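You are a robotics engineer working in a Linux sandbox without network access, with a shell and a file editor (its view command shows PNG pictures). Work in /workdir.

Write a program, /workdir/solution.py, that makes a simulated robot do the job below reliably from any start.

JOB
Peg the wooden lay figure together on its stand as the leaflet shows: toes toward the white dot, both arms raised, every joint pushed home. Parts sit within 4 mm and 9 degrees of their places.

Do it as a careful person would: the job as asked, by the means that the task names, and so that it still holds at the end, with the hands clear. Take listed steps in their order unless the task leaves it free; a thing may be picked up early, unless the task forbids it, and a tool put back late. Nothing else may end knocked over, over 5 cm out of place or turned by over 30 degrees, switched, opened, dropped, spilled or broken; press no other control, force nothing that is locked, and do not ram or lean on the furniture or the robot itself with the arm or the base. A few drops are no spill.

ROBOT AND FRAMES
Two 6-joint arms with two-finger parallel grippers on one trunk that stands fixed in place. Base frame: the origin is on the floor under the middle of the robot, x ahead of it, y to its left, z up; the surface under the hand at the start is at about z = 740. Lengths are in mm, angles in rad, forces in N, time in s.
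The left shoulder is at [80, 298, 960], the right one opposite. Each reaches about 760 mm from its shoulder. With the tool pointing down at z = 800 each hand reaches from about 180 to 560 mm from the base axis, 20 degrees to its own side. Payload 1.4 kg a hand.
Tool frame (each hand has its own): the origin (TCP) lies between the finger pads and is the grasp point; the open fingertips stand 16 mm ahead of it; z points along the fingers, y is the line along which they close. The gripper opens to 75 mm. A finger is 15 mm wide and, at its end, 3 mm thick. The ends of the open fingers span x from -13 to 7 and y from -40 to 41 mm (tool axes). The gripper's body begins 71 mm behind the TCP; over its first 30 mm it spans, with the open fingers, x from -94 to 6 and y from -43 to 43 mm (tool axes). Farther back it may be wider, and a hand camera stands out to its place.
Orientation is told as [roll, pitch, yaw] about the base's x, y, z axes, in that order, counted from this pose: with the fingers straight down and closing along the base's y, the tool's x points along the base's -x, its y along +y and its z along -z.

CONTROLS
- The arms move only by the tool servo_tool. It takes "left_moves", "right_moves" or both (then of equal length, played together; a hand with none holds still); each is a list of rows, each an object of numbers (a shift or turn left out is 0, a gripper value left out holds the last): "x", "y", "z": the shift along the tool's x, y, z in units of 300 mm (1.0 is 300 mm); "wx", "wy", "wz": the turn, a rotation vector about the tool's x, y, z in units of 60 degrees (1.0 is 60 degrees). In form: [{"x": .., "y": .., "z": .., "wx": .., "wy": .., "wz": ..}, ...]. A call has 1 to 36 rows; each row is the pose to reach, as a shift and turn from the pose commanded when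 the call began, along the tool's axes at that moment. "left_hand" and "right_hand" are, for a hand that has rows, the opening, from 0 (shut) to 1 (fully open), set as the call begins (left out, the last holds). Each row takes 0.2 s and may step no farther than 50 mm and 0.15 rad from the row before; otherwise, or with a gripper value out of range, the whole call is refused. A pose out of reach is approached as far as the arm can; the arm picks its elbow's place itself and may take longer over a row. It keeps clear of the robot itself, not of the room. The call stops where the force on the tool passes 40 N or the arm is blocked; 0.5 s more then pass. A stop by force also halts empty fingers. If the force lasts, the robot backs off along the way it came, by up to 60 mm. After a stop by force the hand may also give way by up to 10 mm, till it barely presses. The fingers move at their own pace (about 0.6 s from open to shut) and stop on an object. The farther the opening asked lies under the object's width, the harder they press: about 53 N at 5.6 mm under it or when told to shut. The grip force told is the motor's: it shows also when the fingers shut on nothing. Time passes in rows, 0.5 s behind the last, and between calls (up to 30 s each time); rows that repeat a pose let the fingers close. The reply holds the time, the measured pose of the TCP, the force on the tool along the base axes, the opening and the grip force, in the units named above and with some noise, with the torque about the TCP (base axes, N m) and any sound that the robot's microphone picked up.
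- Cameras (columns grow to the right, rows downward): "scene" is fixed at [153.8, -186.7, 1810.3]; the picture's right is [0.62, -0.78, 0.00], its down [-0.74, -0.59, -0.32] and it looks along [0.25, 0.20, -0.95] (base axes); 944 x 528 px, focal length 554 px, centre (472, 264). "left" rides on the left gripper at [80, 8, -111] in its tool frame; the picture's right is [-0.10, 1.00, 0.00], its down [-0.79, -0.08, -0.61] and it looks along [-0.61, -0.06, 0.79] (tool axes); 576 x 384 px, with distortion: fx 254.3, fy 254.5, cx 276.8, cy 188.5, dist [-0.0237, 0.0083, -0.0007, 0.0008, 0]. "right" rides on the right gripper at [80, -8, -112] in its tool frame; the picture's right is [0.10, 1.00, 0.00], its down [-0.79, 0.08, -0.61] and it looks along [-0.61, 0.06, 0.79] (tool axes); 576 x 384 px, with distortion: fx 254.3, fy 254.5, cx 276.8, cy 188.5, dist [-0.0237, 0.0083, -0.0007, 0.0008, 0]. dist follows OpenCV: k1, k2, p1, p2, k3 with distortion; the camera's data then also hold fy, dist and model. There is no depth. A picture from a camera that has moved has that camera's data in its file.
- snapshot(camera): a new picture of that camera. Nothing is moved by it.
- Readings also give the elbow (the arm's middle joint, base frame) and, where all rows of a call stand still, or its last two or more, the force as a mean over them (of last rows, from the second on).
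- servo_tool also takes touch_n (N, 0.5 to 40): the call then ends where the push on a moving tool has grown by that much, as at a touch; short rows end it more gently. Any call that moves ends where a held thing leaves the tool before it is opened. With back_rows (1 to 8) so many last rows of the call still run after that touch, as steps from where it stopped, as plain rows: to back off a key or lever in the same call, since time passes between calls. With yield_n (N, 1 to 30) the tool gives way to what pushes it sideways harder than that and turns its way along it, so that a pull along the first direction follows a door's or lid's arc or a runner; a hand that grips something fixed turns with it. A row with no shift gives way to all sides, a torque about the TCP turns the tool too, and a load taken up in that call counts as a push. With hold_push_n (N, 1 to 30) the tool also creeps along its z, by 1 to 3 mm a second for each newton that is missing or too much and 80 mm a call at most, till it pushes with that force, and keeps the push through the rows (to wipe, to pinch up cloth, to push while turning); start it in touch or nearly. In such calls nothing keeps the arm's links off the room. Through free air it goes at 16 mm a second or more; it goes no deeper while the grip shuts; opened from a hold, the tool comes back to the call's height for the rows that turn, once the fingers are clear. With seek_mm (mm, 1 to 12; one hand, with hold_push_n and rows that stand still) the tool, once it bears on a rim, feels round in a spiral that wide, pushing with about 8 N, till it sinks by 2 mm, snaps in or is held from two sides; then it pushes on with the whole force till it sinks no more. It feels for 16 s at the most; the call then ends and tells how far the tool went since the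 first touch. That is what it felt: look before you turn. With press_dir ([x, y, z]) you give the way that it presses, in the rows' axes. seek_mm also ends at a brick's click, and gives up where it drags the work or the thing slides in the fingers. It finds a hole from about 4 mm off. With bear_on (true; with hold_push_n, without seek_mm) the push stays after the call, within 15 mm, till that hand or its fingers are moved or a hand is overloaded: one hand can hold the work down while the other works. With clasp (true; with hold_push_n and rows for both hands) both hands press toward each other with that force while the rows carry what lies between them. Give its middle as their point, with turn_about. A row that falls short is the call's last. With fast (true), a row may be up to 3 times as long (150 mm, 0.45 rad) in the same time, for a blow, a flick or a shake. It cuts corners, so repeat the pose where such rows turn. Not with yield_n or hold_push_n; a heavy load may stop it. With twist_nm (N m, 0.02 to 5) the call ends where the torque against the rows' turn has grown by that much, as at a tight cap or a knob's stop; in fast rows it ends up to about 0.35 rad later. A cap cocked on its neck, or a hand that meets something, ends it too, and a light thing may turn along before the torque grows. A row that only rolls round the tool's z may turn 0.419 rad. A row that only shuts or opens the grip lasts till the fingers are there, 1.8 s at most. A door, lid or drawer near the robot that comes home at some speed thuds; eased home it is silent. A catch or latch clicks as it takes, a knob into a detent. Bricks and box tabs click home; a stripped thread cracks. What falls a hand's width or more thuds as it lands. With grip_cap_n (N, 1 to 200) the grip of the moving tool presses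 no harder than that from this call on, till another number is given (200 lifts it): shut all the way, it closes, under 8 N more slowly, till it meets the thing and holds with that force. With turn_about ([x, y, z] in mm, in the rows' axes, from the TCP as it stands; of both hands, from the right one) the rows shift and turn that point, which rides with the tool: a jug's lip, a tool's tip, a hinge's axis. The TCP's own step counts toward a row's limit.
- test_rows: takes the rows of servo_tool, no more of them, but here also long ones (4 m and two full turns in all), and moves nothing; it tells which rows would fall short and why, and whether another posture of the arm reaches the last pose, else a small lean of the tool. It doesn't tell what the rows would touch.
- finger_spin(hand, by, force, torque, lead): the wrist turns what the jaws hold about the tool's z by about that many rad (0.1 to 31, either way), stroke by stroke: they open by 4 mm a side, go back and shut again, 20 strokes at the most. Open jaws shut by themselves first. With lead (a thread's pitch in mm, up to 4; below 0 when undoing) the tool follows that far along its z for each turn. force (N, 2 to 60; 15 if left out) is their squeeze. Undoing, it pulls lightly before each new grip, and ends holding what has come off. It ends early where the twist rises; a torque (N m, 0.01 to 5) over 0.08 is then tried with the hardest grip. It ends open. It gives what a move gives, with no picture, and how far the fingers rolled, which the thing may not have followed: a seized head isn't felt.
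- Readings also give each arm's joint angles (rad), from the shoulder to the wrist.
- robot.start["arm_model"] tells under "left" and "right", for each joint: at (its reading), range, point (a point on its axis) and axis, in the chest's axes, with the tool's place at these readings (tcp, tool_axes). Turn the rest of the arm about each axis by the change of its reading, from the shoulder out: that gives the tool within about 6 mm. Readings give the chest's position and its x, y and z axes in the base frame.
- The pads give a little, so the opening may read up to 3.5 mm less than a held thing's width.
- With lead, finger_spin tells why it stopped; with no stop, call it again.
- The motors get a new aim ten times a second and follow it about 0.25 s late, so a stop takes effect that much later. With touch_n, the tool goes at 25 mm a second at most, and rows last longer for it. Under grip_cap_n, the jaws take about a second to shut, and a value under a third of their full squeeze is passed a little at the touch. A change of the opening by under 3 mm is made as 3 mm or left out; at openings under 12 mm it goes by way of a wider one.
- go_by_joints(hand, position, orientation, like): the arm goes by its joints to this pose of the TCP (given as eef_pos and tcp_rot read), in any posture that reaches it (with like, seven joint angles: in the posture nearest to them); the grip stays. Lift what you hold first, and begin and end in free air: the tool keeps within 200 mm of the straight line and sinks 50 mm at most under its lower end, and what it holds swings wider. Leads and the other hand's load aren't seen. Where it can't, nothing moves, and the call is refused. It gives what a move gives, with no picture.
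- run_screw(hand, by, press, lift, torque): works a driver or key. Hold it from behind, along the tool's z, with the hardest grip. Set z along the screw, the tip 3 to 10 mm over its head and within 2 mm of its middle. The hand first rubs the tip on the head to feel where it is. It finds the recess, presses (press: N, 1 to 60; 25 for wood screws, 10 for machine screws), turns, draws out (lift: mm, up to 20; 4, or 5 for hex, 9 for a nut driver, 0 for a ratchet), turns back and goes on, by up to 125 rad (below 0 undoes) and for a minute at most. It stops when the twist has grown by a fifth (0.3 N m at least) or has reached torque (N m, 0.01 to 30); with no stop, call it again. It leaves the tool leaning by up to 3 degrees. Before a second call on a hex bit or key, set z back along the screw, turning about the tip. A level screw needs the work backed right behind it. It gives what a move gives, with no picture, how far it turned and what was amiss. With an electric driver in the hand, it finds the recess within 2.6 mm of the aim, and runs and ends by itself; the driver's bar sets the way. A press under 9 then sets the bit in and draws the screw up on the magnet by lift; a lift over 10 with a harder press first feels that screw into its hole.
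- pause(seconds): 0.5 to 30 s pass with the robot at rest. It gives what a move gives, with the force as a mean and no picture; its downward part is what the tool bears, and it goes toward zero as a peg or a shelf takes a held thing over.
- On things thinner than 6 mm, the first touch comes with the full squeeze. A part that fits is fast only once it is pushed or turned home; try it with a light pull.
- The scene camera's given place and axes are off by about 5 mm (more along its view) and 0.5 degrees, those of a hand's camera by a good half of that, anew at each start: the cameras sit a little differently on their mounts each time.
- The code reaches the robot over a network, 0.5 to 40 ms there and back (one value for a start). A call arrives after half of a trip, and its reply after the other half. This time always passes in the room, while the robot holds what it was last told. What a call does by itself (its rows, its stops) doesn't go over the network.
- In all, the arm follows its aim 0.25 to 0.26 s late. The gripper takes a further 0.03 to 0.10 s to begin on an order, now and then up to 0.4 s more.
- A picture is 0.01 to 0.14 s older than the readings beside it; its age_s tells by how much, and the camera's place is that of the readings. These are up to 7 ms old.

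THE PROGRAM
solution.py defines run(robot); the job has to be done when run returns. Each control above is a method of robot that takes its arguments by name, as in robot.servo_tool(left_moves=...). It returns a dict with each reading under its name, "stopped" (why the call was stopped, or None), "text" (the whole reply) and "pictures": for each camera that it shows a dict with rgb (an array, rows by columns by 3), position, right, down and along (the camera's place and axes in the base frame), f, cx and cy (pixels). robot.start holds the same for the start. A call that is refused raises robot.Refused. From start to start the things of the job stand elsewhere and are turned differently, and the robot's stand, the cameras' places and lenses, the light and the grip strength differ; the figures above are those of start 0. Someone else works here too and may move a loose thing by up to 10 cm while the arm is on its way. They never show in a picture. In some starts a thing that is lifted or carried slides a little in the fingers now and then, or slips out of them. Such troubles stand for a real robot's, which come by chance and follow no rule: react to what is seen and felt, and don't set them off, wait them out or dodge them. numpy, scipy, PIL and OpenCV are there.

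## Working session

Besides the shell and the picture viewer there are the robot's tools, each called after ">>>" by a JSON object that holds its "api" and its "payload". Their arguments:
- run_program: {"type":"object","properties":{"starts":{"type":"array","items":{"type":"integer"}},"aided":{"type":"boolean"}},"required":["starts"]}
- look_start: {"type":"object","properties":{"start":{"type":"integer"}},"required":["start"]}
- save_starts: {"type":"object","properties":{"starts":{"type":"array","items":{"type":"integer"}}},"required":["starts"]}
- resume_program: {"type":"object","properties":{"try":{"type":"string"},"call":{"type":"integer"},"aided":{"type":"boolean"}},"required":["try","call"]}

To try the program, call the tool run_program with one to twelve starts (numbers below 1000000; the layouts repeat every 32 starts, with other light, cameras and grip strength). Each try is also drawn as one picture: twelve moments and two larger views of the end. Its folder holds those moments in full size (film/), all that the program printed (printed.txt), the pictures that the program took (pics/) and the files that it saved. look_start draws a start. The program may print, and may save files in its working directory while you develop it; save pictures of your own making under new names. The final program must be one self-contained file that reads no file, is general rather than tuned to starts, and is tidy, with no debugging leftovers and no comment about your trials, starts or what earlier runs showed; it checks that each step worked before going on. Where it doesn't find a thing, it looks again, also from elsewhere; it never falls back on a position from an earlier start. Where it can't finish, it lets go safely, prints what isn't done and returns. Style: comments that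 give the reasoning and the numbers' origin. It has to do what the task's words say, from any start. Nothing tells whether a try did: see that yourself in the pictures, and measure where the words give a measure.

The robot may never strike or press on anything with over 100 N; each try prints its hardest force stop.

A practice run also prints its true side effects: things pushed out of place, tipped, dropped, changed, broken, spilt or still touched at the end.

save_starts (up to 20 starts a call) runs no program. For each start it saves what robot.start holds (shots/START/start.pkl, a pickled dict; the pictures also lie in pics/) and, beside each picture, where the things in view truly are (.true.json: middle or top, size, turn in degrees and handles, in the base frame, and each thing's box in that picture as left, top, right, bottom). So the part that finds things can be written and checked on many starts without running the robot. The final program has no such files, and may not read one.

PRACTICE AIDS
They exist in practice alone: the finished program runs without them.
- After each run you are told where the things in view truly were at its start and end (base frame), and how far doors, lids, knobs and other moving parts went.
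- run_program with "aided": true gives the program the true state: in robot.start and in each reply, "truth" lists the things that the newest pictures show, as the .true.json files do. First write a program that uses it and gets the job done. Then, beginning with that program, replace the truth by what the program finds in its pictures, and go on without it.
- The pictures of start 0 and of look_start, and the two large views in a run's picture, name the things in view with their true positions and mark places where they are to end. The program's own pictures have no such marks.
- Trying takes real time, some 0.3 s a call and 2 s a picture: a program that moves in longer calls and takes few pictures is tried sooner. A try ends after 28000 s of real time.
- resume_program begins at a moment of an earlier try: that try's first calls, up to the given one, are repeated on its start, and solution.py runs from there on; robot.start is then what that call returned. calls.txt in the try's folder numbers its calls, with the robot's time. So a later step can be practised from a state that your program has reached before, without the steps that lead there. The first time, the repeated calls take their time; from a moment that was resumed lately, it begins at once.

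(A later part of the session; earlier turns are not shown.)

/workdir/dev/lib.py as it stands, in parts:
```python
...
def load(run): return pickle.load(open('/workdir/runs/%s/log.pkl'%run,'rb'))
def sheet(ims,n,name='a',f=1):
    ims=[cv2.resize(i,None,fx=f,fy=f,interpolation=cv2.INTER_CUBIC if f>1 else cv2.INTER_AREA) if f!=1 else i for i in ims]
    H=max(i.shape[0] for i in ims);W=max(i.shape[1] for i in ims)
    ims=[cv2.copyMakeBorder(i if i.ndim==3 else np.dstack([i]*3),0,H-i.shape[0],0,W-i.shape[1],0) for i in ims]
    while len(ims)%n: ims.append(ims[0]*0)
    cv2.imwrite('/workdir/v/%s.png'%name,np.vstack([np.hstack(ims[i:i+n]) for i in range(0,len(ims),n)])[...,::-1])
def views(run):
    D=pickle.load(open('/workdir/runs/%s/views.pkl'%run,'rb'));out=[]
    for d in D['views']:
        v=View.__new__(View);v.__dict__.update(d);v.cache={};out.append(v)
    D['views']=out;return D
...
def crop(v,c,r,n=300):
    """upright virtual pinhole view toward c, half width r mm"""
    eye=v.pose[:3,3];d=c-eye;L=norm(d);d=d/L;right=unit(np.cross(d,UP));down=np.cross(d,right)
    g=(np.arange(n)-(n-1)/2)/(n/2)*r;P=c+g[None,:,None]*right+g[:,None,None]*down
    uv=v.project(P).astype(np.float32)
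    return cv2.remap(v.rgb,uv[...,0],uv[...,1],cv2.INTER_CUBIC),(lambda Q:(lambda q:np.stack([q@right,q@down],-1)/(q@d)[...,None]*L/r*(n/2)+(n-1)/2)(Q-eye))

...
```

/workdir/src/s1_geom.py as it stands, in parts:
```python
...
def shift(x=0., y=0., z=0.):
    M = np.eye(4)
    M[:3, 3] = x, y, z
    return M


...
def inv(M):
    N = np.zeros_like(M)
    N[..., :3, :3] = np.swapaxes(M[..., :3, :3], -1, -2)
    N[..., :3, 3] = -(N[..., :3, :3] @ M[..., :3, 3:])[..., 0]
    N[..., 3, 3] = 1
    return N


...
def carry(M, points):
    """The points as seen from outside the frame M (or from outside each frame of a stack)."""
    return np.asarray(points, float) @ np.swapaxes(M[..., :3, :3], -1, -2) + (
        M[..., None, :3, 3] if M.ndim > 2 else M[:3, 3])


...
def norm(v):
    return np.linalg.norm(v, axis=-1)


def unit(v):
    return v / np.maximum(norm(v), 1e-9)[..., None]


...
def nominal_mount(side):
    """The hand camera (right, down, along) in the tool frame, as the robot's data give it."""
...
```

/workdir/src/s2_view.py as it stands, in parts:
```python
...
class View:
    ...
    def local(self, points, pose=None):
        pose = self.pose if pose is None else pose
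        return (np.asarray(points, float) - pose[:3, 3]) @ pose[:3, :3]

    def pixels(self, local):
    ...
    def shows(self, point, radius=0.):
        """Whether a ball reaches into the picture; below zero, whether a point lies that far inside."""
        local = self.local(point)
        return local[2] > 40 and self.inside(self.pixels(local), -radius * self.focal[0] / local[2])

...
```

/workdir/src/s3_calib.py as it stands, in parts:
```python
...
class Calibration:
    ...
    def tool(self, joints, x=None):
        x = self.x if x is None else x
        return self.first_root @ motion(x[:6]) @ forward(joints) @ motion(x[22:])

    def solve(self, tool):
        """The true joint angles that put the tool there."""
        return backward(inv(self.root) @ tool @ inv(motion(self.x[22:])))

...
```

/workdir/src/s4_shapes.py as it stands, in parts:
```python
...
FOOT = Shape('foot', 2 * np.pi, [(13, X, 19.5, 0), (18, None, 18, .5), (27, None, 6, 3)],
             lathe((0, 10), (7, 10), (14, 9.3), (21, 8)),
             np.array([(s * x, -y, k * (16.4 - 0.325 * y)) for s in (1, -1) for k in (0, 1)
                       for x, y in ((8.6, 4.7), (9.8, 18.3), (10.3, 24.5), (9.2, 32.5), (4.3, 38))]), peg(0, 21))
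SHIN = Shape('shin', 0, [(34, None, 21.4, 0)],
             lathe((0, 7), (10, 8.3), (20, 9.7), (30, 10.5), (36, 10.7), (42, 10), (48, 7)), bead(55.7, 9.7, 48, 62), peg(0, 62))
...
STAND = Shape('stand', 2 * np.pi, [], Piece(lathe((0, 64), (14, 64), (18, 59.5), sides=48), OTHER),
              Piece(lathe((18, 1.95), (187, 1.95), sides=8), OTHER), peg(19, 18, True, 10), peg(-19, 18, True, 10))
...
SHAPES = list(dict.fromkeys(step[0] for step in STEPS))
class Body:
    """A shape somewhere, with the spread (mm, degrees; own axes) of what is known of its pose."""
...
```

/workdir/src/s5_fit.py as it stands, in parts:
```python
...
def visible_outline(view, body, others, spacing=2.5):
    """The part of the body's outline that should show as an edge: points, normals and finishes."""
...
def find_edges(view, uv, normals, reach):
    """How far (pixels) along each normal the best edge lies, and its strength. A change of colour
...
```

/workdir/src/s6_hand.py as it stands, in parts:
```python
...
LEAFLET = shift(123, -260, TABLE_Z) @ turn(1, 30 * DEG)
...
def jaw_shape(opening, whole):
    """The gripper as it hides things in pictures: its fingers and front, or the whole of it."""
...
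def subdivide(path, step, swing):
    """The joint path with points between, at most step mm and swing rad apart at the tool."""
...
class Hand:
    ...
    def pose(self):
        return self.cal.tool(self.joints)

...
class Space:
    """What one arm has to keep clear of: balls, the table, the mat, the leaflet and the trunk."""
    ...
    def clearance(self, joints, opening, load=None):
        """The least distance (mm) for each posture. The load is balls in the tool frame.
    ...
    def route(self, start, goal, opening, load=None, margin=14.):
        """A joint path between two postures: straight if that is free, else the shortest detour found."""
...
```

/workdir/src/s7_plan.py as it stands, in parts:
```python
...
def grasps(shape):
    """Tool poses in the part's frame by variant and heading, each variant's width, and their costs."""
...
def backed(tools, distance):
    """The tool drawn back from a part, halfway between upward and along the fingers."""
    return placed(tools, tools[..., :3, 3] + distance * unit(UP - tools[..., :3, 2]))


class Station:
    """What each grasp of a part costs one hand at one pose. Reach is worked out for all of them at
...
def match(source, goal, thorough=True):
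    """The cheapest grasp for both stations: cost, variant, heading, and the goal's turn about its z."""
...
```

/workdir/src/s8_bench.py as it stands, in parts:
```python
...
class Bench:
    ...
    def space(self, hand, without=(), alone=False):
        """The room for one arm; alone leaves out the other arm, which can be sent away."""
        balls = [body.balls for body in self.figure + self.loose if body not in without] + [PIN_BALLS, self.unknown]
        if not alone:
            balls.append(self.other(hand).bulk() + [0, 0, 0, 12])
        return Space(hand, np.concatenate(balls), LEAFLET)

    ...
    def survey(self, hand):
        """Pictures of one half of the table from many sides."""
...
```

>>> {"api": "resume_program", "payload": {"try": "012_start0", "call": 241, "aided": true}}

```text
start 0: the program ran to its end; ended at 395 s after 63 calls; force stops 1, the hardest at 43 N; side effects: lf shin0 is still touched; picture: runs/013_start0/film.png
truly, at the start (base frame, mm): figure foot middle [470.0, 405.0, 767.0], turned -90.0 degrees; figure foot middle [410.0, 1.0, 767.0], turned 33.0 degrees; figure shin middle [635.0, 268.0, 777.0], turned 5.0 degrees; figure shin middle [350.0, 65.0, 788.0], turned -87.0 degrees; figure thigh middle [551.0, 342.0, 790.0], turned -38.0 degrees; figure thigh middle [331.0, -84.0, 790.0], turned 55.0 degrees; figure pelvis middle [301.0, 221.0, 775.0], turned 165.0 degrees; figure waist ball middle [500.0, -91.0, 768.0], turned -3.0 degrees; figure torso middle [339.0, 443.0, 786.0], turned -79.0 degrees; figure neck middle [575.0, 279.0, 765.0], turned -2.0 degrees; figure head middle [504.0, -266.0, 773.0], turned 149.0 degrees; figure arm middle [376.0, 272.0, 766.0], turned -177.0 degrees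; figure arm middle [390.0, -234.0, 766.0], turned -118.0 degrees; figure forearm middle [396.0, 351.0, 779.0], turned -102.0 degrees; figure forearm middle [506.0, -161.0, 779.0], turned -2.0 degrees; figure hand middle [568.0, 407.0, 769.0], turned 62.0 degrees
truly, at the end (base frame, mm): figure foot middle [422.0, 428.0, 767.0], turned -94.0 degrees; figure foot middle [494.0, 100.0, 787.0], turned -90.0 degrees; figure shin middle [506.0, 100.0, 854.0], turned -91.0 degrees; figure shin middle [314.0, 43.0, 762.0], turned -62.0 degrees; figure thigh middle [551.0, 342.0, 790.0], turned -38.0 degrees; figure thigh middle [331.0, -84.0, 790.0], turned 55.0 degrees; figure pelvis middle [301.0, 221.0, 775.0], turned 165.0 degrees; figure waist ball middle [500.0, -91.0, 768.0], turned -3.0 degrees; figure torso middle [339.0, 443.0, 786.0], turned -79.0 degrees; figure neck middle [575.0, 279.0, 765.0], turned -2.0 degrees; figure head middle [504.0, -266.0, 773.0], turned 149.0 degrees; figure arm middle [376.0, 272.0, 766.0], turned -177.0 degrees; figure arm middle [390.0, -234.0, 766.0], turned -118.0 degrees; figure forearm middle [396.0, 351.0, 779.0], turned -102.0 degrees; figure forearm middle [506.0, -161.0, 779.0], turned -2.0 degrees; figure hand middle [568.0, 407.0, 769.0], turned 62.0 degrees
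```

```bash
cd /workdir; cut -c1-150 runs/013_start0/out.txt | grep -v "^None"
```

```text
grip [-2.7  0.3  2.6] ['taken']
   truth [('foot', -14, 20, 36, -90, 0), ('shin', 0, 20, 78, -89, 0), ('stand', 1, 1, 93, -90, 0)]
push 0 [-4.1  1.1  0.6] ['taken']
   truth [('foot', -14, 19, 37, -90, 4), ('shin', 1, 18, 80, -89, 1), ('stand', 1, 1, 93, -90, 0)]
[]
regrip [-0.4 -0.5  0. ] ['taken']
   truth [('foot', -13, 20, 37, -90, 2), ('shin', 1, 20, 79, -89, 1), ('stand', 1, 1, 93, -90, 0)]
up 4 [ 2.4 -0.5 -0.9] ['taken']
   truth [('foot', -14, 20, 38, -90, 4), ('shin', -1, 20, 82, -90, 1), ('stand', 1, 1, 93, -90, 0)]
up 8 [ 3.6 -0.4 -1.9] ['taken']
   truth [('foot', -14, 20, 37, -90, 1), ('shin', -1, 20, 88, -89, 1), ('stand', 1, 1, 93, -90, 0)]
push 18 [ 2.8  0.4 19.9] ['taken']
   truth [('foot', -14, 20, 36, -90, 0), ('shin', 0, 20, 78, -90, 0), ('stand', 1, 1, 93, -90, 0)]
[]
regrip [3.6 1.  1.1] ['taken']
   truth [('foot', -14, 20, 36, -90, 0), ('shin', -1, 19, 78, -90, 2), ('stand', 1, 1, 93, -90, 0)]
up 4 [ 0.8 -0.3 -1.8] ['taken']
   truth [('foot', -14, 20, 37, -90, 1), ('shin', -1, 20, 82, -90, 1), ('stand', 1, 1, 93, -90, 0)]
up 8 [ 1.  -0.6 -2. ] ['taken']
   truth [('foot', -14, 20, 38, -90, 3), ('shin', -2, 20, 87, -90, 1), ('stand', 1, 1, 93, -90, 0)]
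push 34 [ 4.3 -0.7 36.5] ['taken']
   truth [('foot', -14, 20, 36, -90, 1), ('shin', -1, 19, 78, -90, 1), ('stand', 1, 1, 93, -90, 0)]
[]
regrip [-1.7 -0.1 -0.5] ['taken']
   truth [('foot', -13, 20, 37, -90, 2), ('shin', 1, 19, 79, -91, 1), ('stand', 0, 1, 93, -90, 0)]
up 4 [ 0.8 -0.1 -1.3] ['taken']
   truth [('foot', -14, 20, 37, -90, 0), ('shin', -1, 20, 83, -91, 1), ('stand', 0, 1, 93, -90, 0)]
up 8 [ 0.2  0.3 -1.4] ['taken']
   truth [('foot', -14, 20, 37, -90, 0), ('shin', 0, 20, 87, -91, 1), ('stand', 0, 1, 93, -90, 0)]
up 8 [ 1.  -0.4 -0.7] ['taken']
   truth [('foot', -14, 20, 38, -90, 3), ('shin', -1, 20, 87, -91, 0), ('stand', 0, 1, 93, -90, 0)]
up 14 [ 4.3  0.2 -0.1] ['taken']
   truth [('foot', -14, 20, 36, -90, 0), ('shin', 1, 19, 92, -91, 1), ('stand', 0, 1, 93, -90, 0)]
up 25 [ 2.2 -0.5 -2.1] ['taken']
   truth [('foot', -14, 20, 36, -90, 0), ('shin', -2, 20, 103, -91, 0)]
```

View /workdir/runs/013_start0/a.jpg

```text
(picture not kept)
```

```bash
cd /workdir
cat >> dev/lib.py <<'E'

class _U(pickle.Unpickler):
    def persistent_load(s,p):
        if p[0]=='robot': return None
        if p[0]=='shape': return {x.name:x for x in SHAPES+[STAND]}[p[1]]
        return globals().get(p[1],Bench)
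def undump(f): return _U(open('/workdir/runs/'+f,'rb')).load()
E
cat > /tmp/a.py <<'E'
exec(open('/workdir/dev/lib.py').read())
s,V,T=undump('012_start0/survey.pkl');V=[v for v in V+views('007_start0')['views'] if v.shows(s.stand.pose[:3,3],-20)]
for v in V: v.own_jaws=[Body(jaw_shape(75,False),inv(nominal_mount(1)))];v.other_jaws=[]
print(len(V))
def resid(shape,sel,reach=2):
    b=Body(shape,s.stand.pose);out=[]
    for v in V:
        p,n,f=visible_outline(v,b,s.loose,1.5);k=sel(p,n);p,n=p[k],n[k]
        if len(p)<3: continue
        loc=v.local(carry(b.pose,p));m,st=find_edges(v,v.pixels(loc),n,reach);mm=m*loc[:,2]/254
        d=unit(carry(b.pose,p).mean(0)-v.pose[:3,3]);out.append((round(np.degrees(np.arcsin(-d[2]))),round(float(np.median(mm[st>4])),2) if (st>4).any() else np.nan,int((st>4).sum()),round(loc[:,2].mean())))
    return sorted(out)
print('far top edge',resid(STAND,lambda p,n:(p[:,2]>13)&(norm(p[:,:2])>55)&(n[:,1]>.8),3))
print('rod top',resid(STAND,lambda p,n:(p[:,2]>186)))
ims=[]
for v in sorted(V,key=lambda v:v.pose[2,3])[:8]:
    im,pr=crop(v,np.array([0,0,15.]),75,400);b=Body(STAND,s.stand.pose)
    for q in pr(carry(b.pose,visible_outline(v,b,[],5)[0])): cv2.circle(im,tuple(np.round(q*16).astype(int).tolist()),10,(0,255,0),-1,cv2.LINE_AA,4)
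    ims.append(im)
sheet(ims,4)
E
rm -f v/a.png; python3 /tmp/a.py; ls runs/012_start0/film
```

```text
56
far top edge [(3, 0.02, 30, 472), (4, 0.96, 47, 402), (5, 0.31, 51, 379), (5, 1.77, 57, 301), (6, -0.72, 51, 354), (6, 0.73, 58, 351), (7, 1.44, 51, 211), (8, 0.86, 51, 306), (8, 1.12, 42, 298), (8, 1.46, 54, 275), (8, 2.15, 51, 228), (10, 1.43, 31, 275), (10, 2.17, 37, 347), (11, 0.21, 36, 423), (11, 0.7, 57, 374), (11, 1.68, 32, 270), (12, 0.56, 54, 274), (14, 0.83, 49, 213), (16, 1.12, 29, 291), (20, 0.69, 24, 252), (22, 0.24, 52, 424), (22, 0.56, 53, 423), (24, -0.48, 42, 477), (24, 0.51, 52, 350), (25, -0.61, 42, 477), (25, -0.18, 29, 471), (25, 0.05, 28, 472), (25, 0.48, 52, 352), (26, 0.54, 43, 278), (26, 0.63, 28, 244), (27, 2.16, 15, 208), (28, -0.18, 44, 466), (28, 0.96, 32, 225), (30, 0.1, 45, 341), (30, 0.4, 45, 344), (32, 0.05, 44, 328), (32, 0.19, 41, 327), (35, -0.24, 32, 500), (35, -0.04, 27, 499), (37, -0.53, 35, 343), (37, -0.32, 36, 339), (40, -0.59, 11, 398), (40, -0.2, 37, 387), (40, -0.18, 10, 397), (40, -0.14, 38, 389), (41, -0.36, 36, 381), (41, -0.24, 38, 380), (42, -0.37, 21, 480), (42, -0.28, 20, 482), (45, -0.59, 6, 386), (45, -0.47, 5, 385)]
rod top [(-18, -1.97, 3, 282), (1, 0.86, 3, 267), (1, 1.19, 3, 268)]
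00_0s.png
01_17s.png
02_44s.png
03_57s.png
04_86s.png
05_113s.png
06_134s.png
07_177s.png
08_210s.png
09_246s.png
10_306s.png
11_341s.png
```

View /workdir/v/a.png

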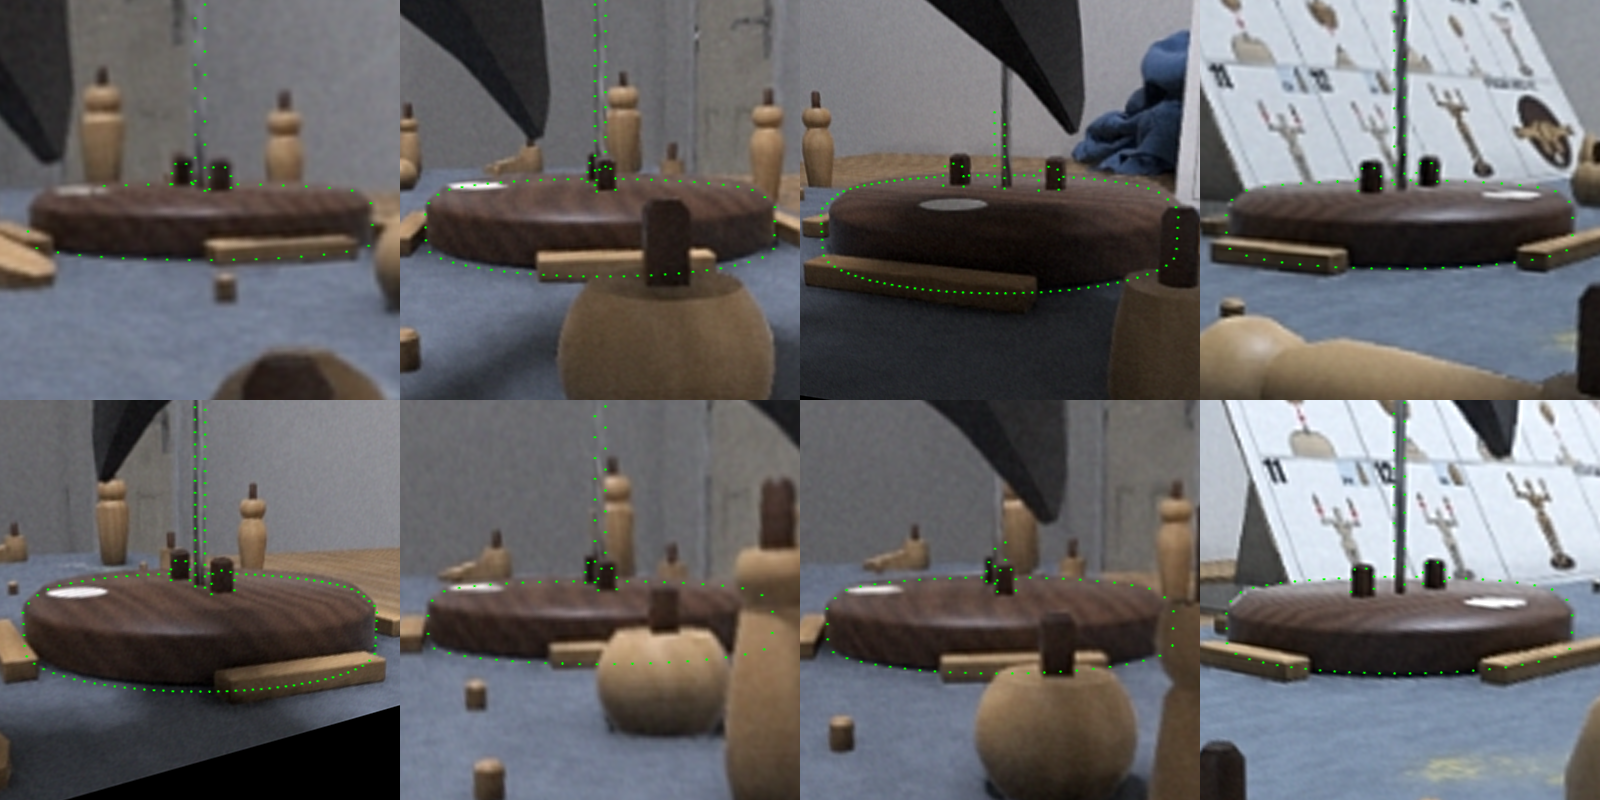

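View /workdir/runs/012_start0/film.png

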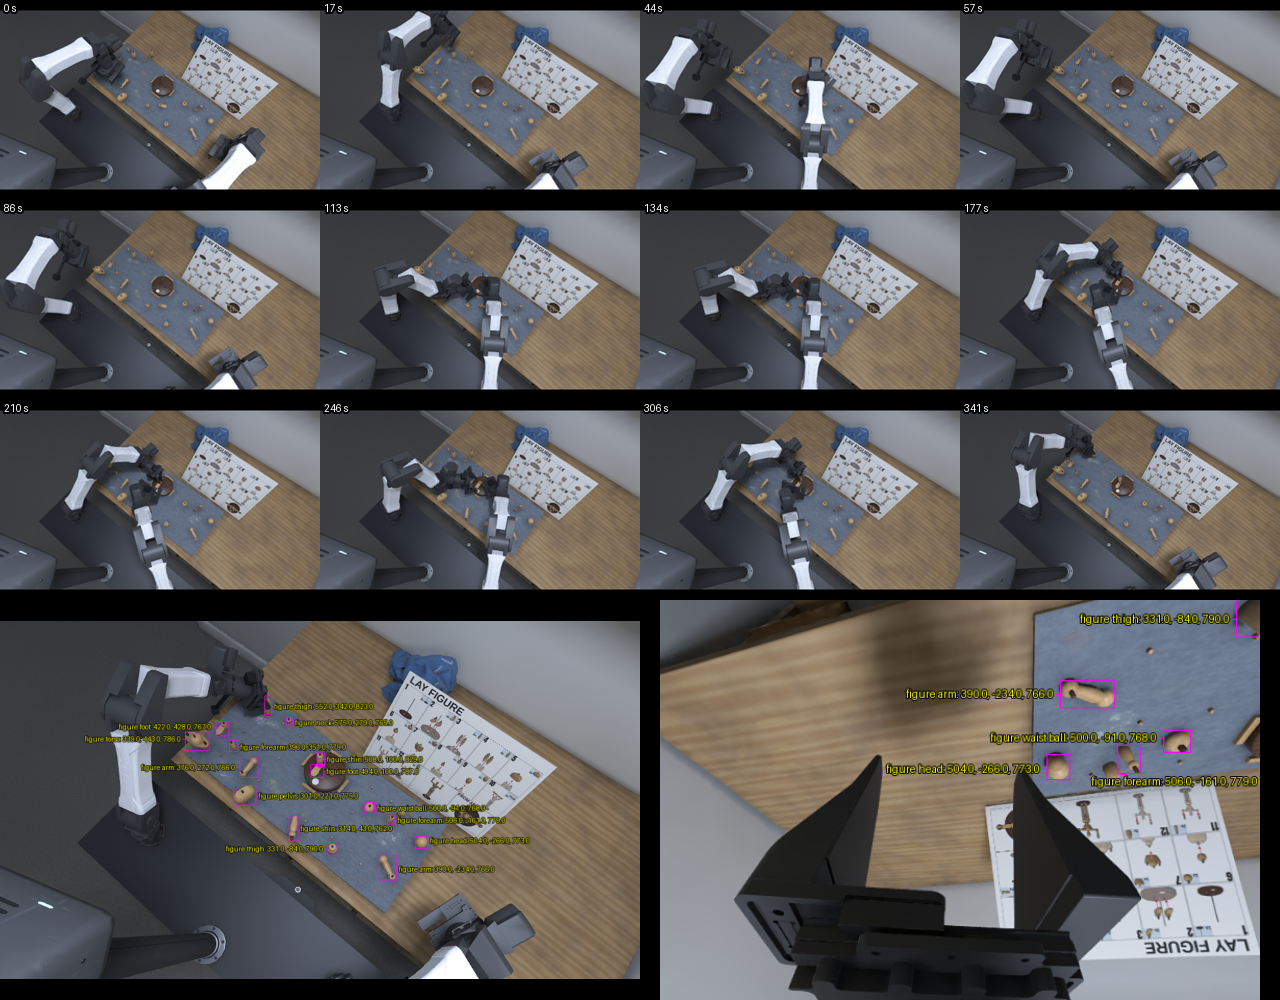

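```bash
cd /workdir; cat > /tmp/a.py <<'E'
exec(open('/workdir/dev/lib.py').read())
ims=[cv2.imread(f)[...,::-1] for f in sorted(glob.glob('/workdir/runs/012_start0/film/*.png'))[3:11]]
h,w=ims[0].shape[:2];print(h,w)
sheet([i[int(.36*h):int(.72*h),int(.34*w):int(.6*w)] for i in ims],4,f=1500/4/(.26*w))
E
rm -f v/a.png; python3 /tmp/a.py; sed -n '44,62p;106,112p' runs/012_start0/calls.txt | tr '\n' ';'
```

```text
400 640
44 56.3 s servo_tool;45 56.8 s snapshot;46 71.5 s servo_tool;47 71.5 s snapshot;48 73.3 s servo_tool;49 74.3 s servo_tool;50 75.8 s servo_tool;51 75.8 s snapshot;52 78.3 s servo_tool;53 79.8 s servo_tool;54 80.8 s servo_tool;55 82.5 s servo_tool;56 82.6 s snapshot;57 85.7 s servo_tool;58 92.8 s servo_tool;59 92.8 s snapshot;60 95.0 s servo_tool;61 96.0 s servo_tool;62 97.5 s servo_tool;106 149.7 s servo_tool;107 149.7 s snapshot;108 149.8 s snapshot;109 154.5 s servo_tool;110 159.0 s servo_tool;111 159.0 s snapshot;112 161.2 s servo_tool;
```

View /workdir/v/a.png

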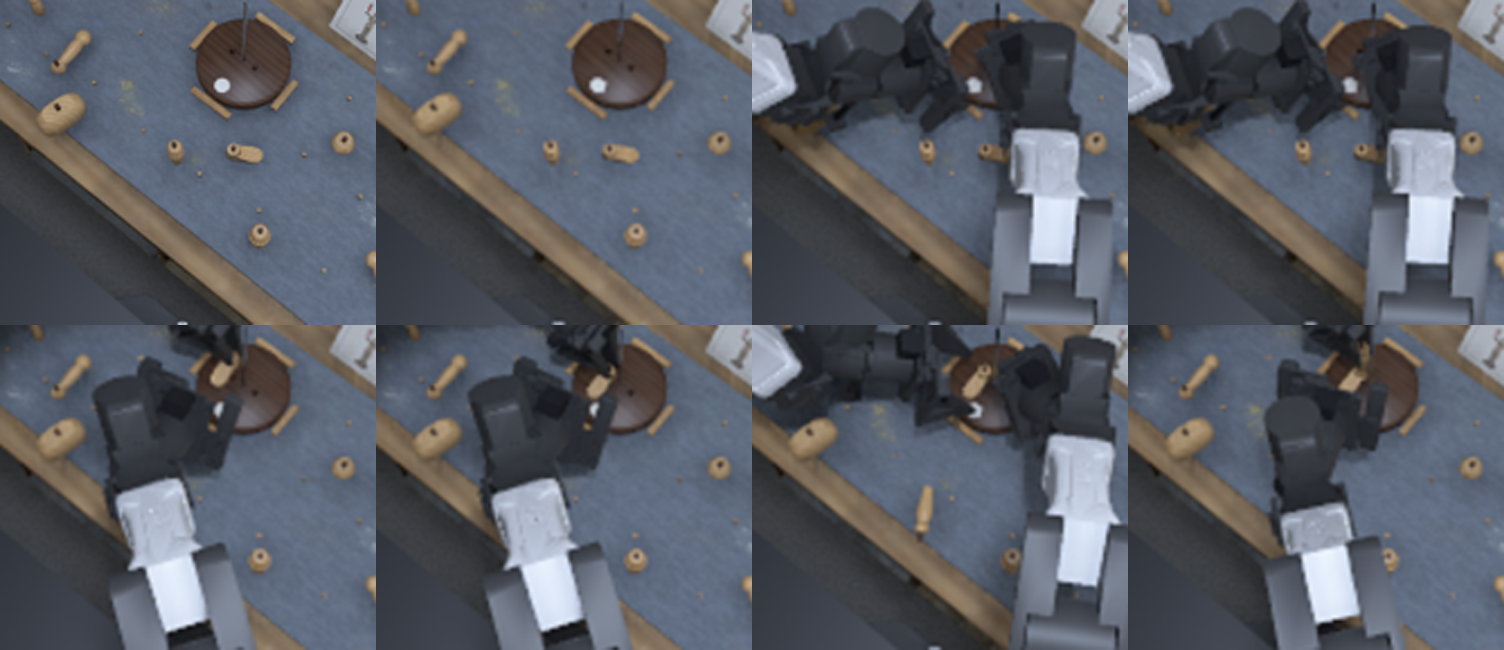

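```bash
cd /workdir; ls runs/012_start0/pics | grep png | sed -n '38,75p' | tr '\n' ' '; sed -n '108,122p;150,158p' runs/012_start0/calls.txt | tr '\n' ';'
```

```text
096_left.png 100_left.png 109_left.png 115_left.png 123_left.png 127_left.png 128_right.png 132_left.png 137_left.png 142_right.png 143_left.png 146_right.png 150_right.png 158_right.png 164_right.png 171_right.png 176_right.png 177_left.png 179_right.png 184_right.png 188_left.png 189_right.png 191_left.png 192_right.png 196_left.png 200_left.png 208_left.png 213_left.png 221_left.png 225_left.png 226_right.png 229_left.png 233_left.png 238_right.png 239_left.png 241_right.png 242_left.png 245_right.png 108 149.8 s snapshot;109 154.5 s servo_tool;110 159.0 s servo_tool;111 159.0 s snapshot;112 161.2 s servo_tool;113 162.2 s servo_tool;114 163.7 s servo_tool;115 163.8 s snapshot;116 172.3 s servo_tool;117 177.4 s servo_tool;118 179.0 s servo_tool;119 179.0 s snapshot;120 179.1 s snapshot;121 180.9 s servo_tool;122 182.0 s servo_tool;150 212.6 s snapshot;151 212.6 s snapshot;152 216.6 s servo_tool;153 216.7 s snapshot;154 218.5 s servo_tool;155 219.4 s servo_tool;156 221.0 s servo_tool;157 221.0 s snapshot;158 224.6 s servo_tool;
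```

```bash
cd /workdir; ls runs/012_start0/pics | grep png | sed -n '30,52p' | tr '\n' ' '; cat > /tmp/a.py <<'E'
exec(open('/workdir/dev/lib.py').read())
s=undump('012_start0/step01.pkl');h,w=s.hands
part=[p for p in s.loose if p.shape is FOOT][0];shin=[p for p in s.loose if p.shape is SHIN and p.pose[0,3]<0][0];print(part.pose[:3,3],shin.pose[:3,3])
sp=s.space(h,[part],True);m=match(Station(sp,part),Station(sp,Body(FOOT,s.stand.pose@shift(-19,0,18)),True));G=grasps(FOOT)[0][m[1],m[2]]
T=part.pose@G;print(T);print('shin in tool frame',carry(inv(T),carry(shin.pose,[[0,0,0],[0,0,40],[0,0,74]])))
for d in (0,25,50): print(Space(h,shin.balls,LEAFLET).clearance(h.cal.solve(backed(T,d))[None],38),carry(inv(backed(T,d)),carry(shin.pose,[[0,0,40],[0,0,74]])))
import json
fs=sorted(glob.glob('/workdir/runs/012_start0/pics/*.png'))
sheet([cv2.imread(f)[::-1,::-1,::-1] for f in fs if 96<=int(f.split('/')[-1][:3])<=160 and 'scene' not in f][:15],4,f=.65)
E
rm -f v/a.png; python3 /tmp/a.py
```

```text
082_left.png 083_right.png 085_left.png 086_right.png 088_left.png 089_right.png 091_left.png 092_right.png 096_left.png 100_left.png 109_left.png 115_left.png 123_left.png 127_left.png 128_right.png 132_left.png 137_left.png 142_right.png 143_left.png 146_right.png 150_right.png 158_right.png 164_right.png [-105.62  -67.26    0.  ] [-158.  -15.    0.]
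[[  -0.51   -0.54    0.67 -112.59]
 [  -0.33    0.84    0.43  -71.78]
 [  -0.79    0.     -0.61   26.89]
 [   0.      0.      0.      1.  ]]
shin in tool frame [[ 25.69  72.35  10.69]
 [ -6.04  72.35 -13.66]
 [-33.01  72.35 -34.36]]
[11.99] [[ -6.04  72.35 -13.66]
 [-33.01  72.35 -34.36]]
[34.42] [[  5.02  72.35   8.76]
 [-21.96  72.35 -11.94]]
[39.11] [[ 16.07  72.35  31.18]
 [-10.9   72.35  10.49]]
```

View /workdir/v/a.png

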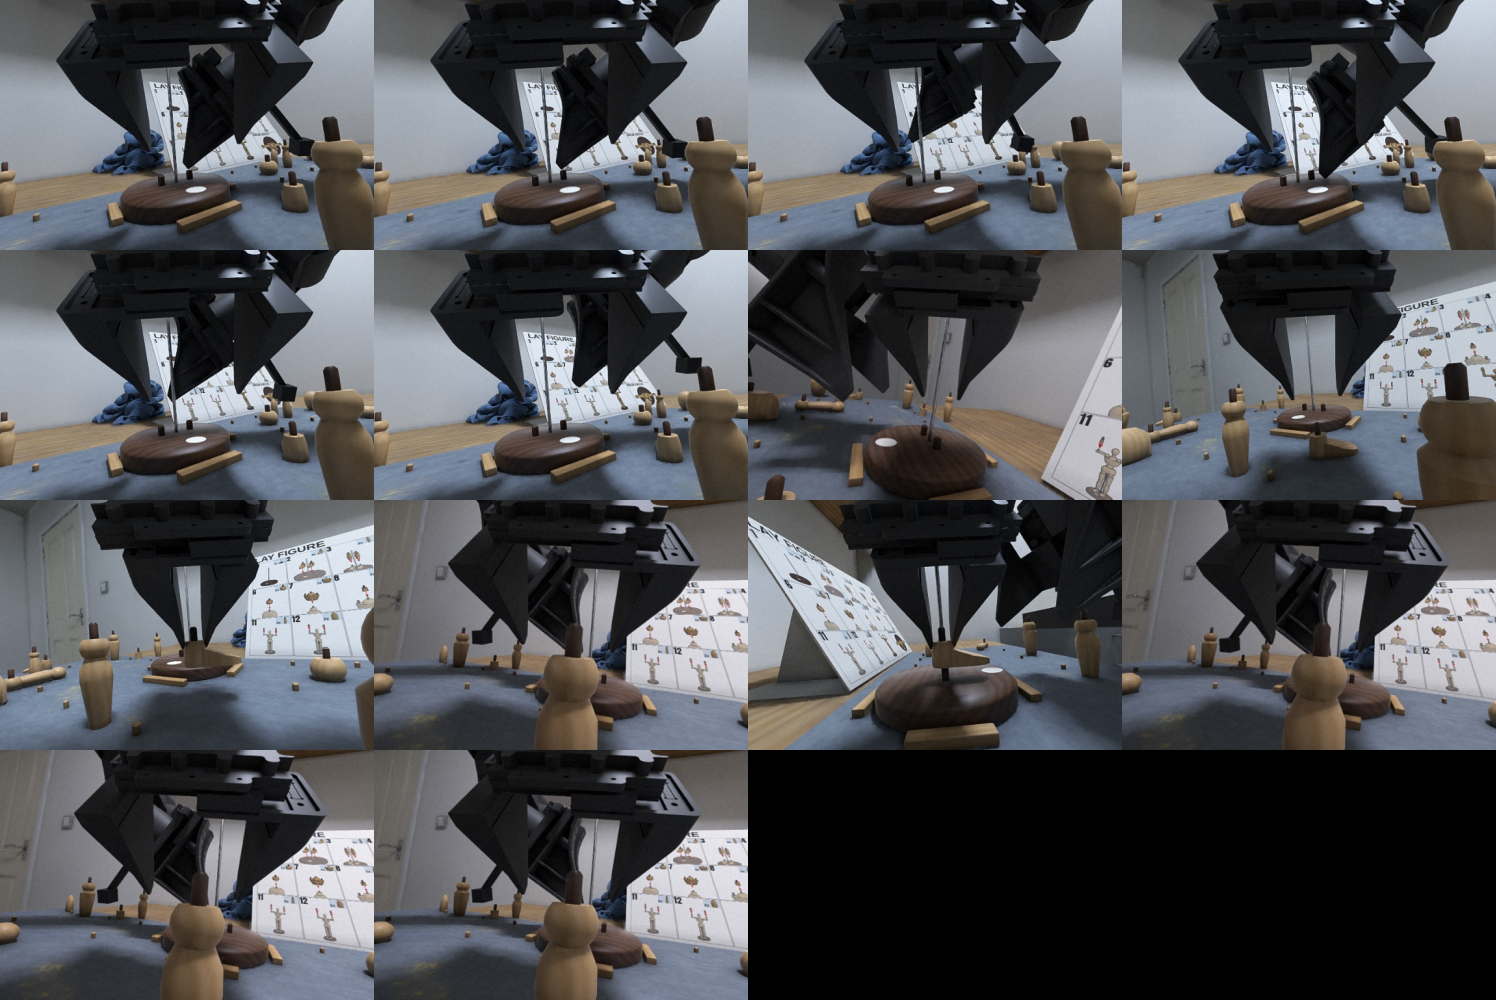

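```bash
cd /workdir; cat > /tmp/a.py <<'E'
exec(open('/workdir/dev/lib.py').read())
s=undump('012_start0/step02.pkl');w,h=s.hands
shin=[p for p in s.loose if p.shape is SHIN and p.pose[0,3]<0][0]
sp=s.space(h,[shin],True);m=match(Station(sp,shin),Station(sp,Body(SHIN,s.seated[0].pose@shift(0,0,21)),True));G=grasps(SHIN)[0][m[1],m[2]]
T=shin.pose@G;print(T,h.pose,h.width)
path=s.space(h).route(h.joints,h.cal.solve(backed(T,50)),75);P=subdivide(path,15,.05);print(len(path))
S=Space(h,shin.balls,LEAFLET);S.boxes=S.boxes[:1]
for q,a,b in zip(P,S.clearance(P,75),S.clearance(P,41)): print(round(a),round(b),carry(inv(h.cal.tool(q)),carry(shin.pose,[[0,0,74]]))[0],end=' | ')
fs=sorted(glob.glob('/workdir/runs/012_start0/pics/*.png'))
sheet([cv2.imread(f)[::-1,::-1,::-1] for f in fs if 160<int(f.split('/')[-1][:3])<=180 and 'scene' not in f][:4],4,f=.65)
E
rm -f v/a.png; python3 /tmp/a.py
```

```text
[[  -0.33   -0.74    0.58 -161.66]
 [  -0.37    0.67    0.64  -19.06]
 [  -0.87    0.     -0.5    32.54]
 [   0.      0.      0.      1.  ]] [[ -0.53  -0.22   0.82 -88.36]
 [ -0.12   0.98   0.19   9.05]
 [ -0.84   0.    -0.54  73.23]
 [  0.     0.     0.     1.  ]] 74.8
2
32 32 [ 38.88  -8.05 -62.07] | 28 28 [ 35.43  -4.12 -57.82] | 24 24 [ 31.8   -0.52 -53.22] | 21 21 [ 28.     2.67 -48.25] | 18 18 [ 24.08   5.43 -42.92] | 18 18 [ 20.05   7.71 -37.24] | 20 13 [ 15.95   9.45 -31.21] | 24 10 [ 11.82  10.62 -24.84] | 23 7 [  7.7   11.17 -18.16] | 21 6 [  3.65  11.08 -11.18] | 20 6 [-0.28 10.31 -3.93] | 21 5 [-4.05  8.84  3.58] | 22 6 [-7.57  6.64 11.31] | 27 11 [-10.79   3.69  19.23] | 33 19 [-13.64   0.    27.3 ] | 
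```

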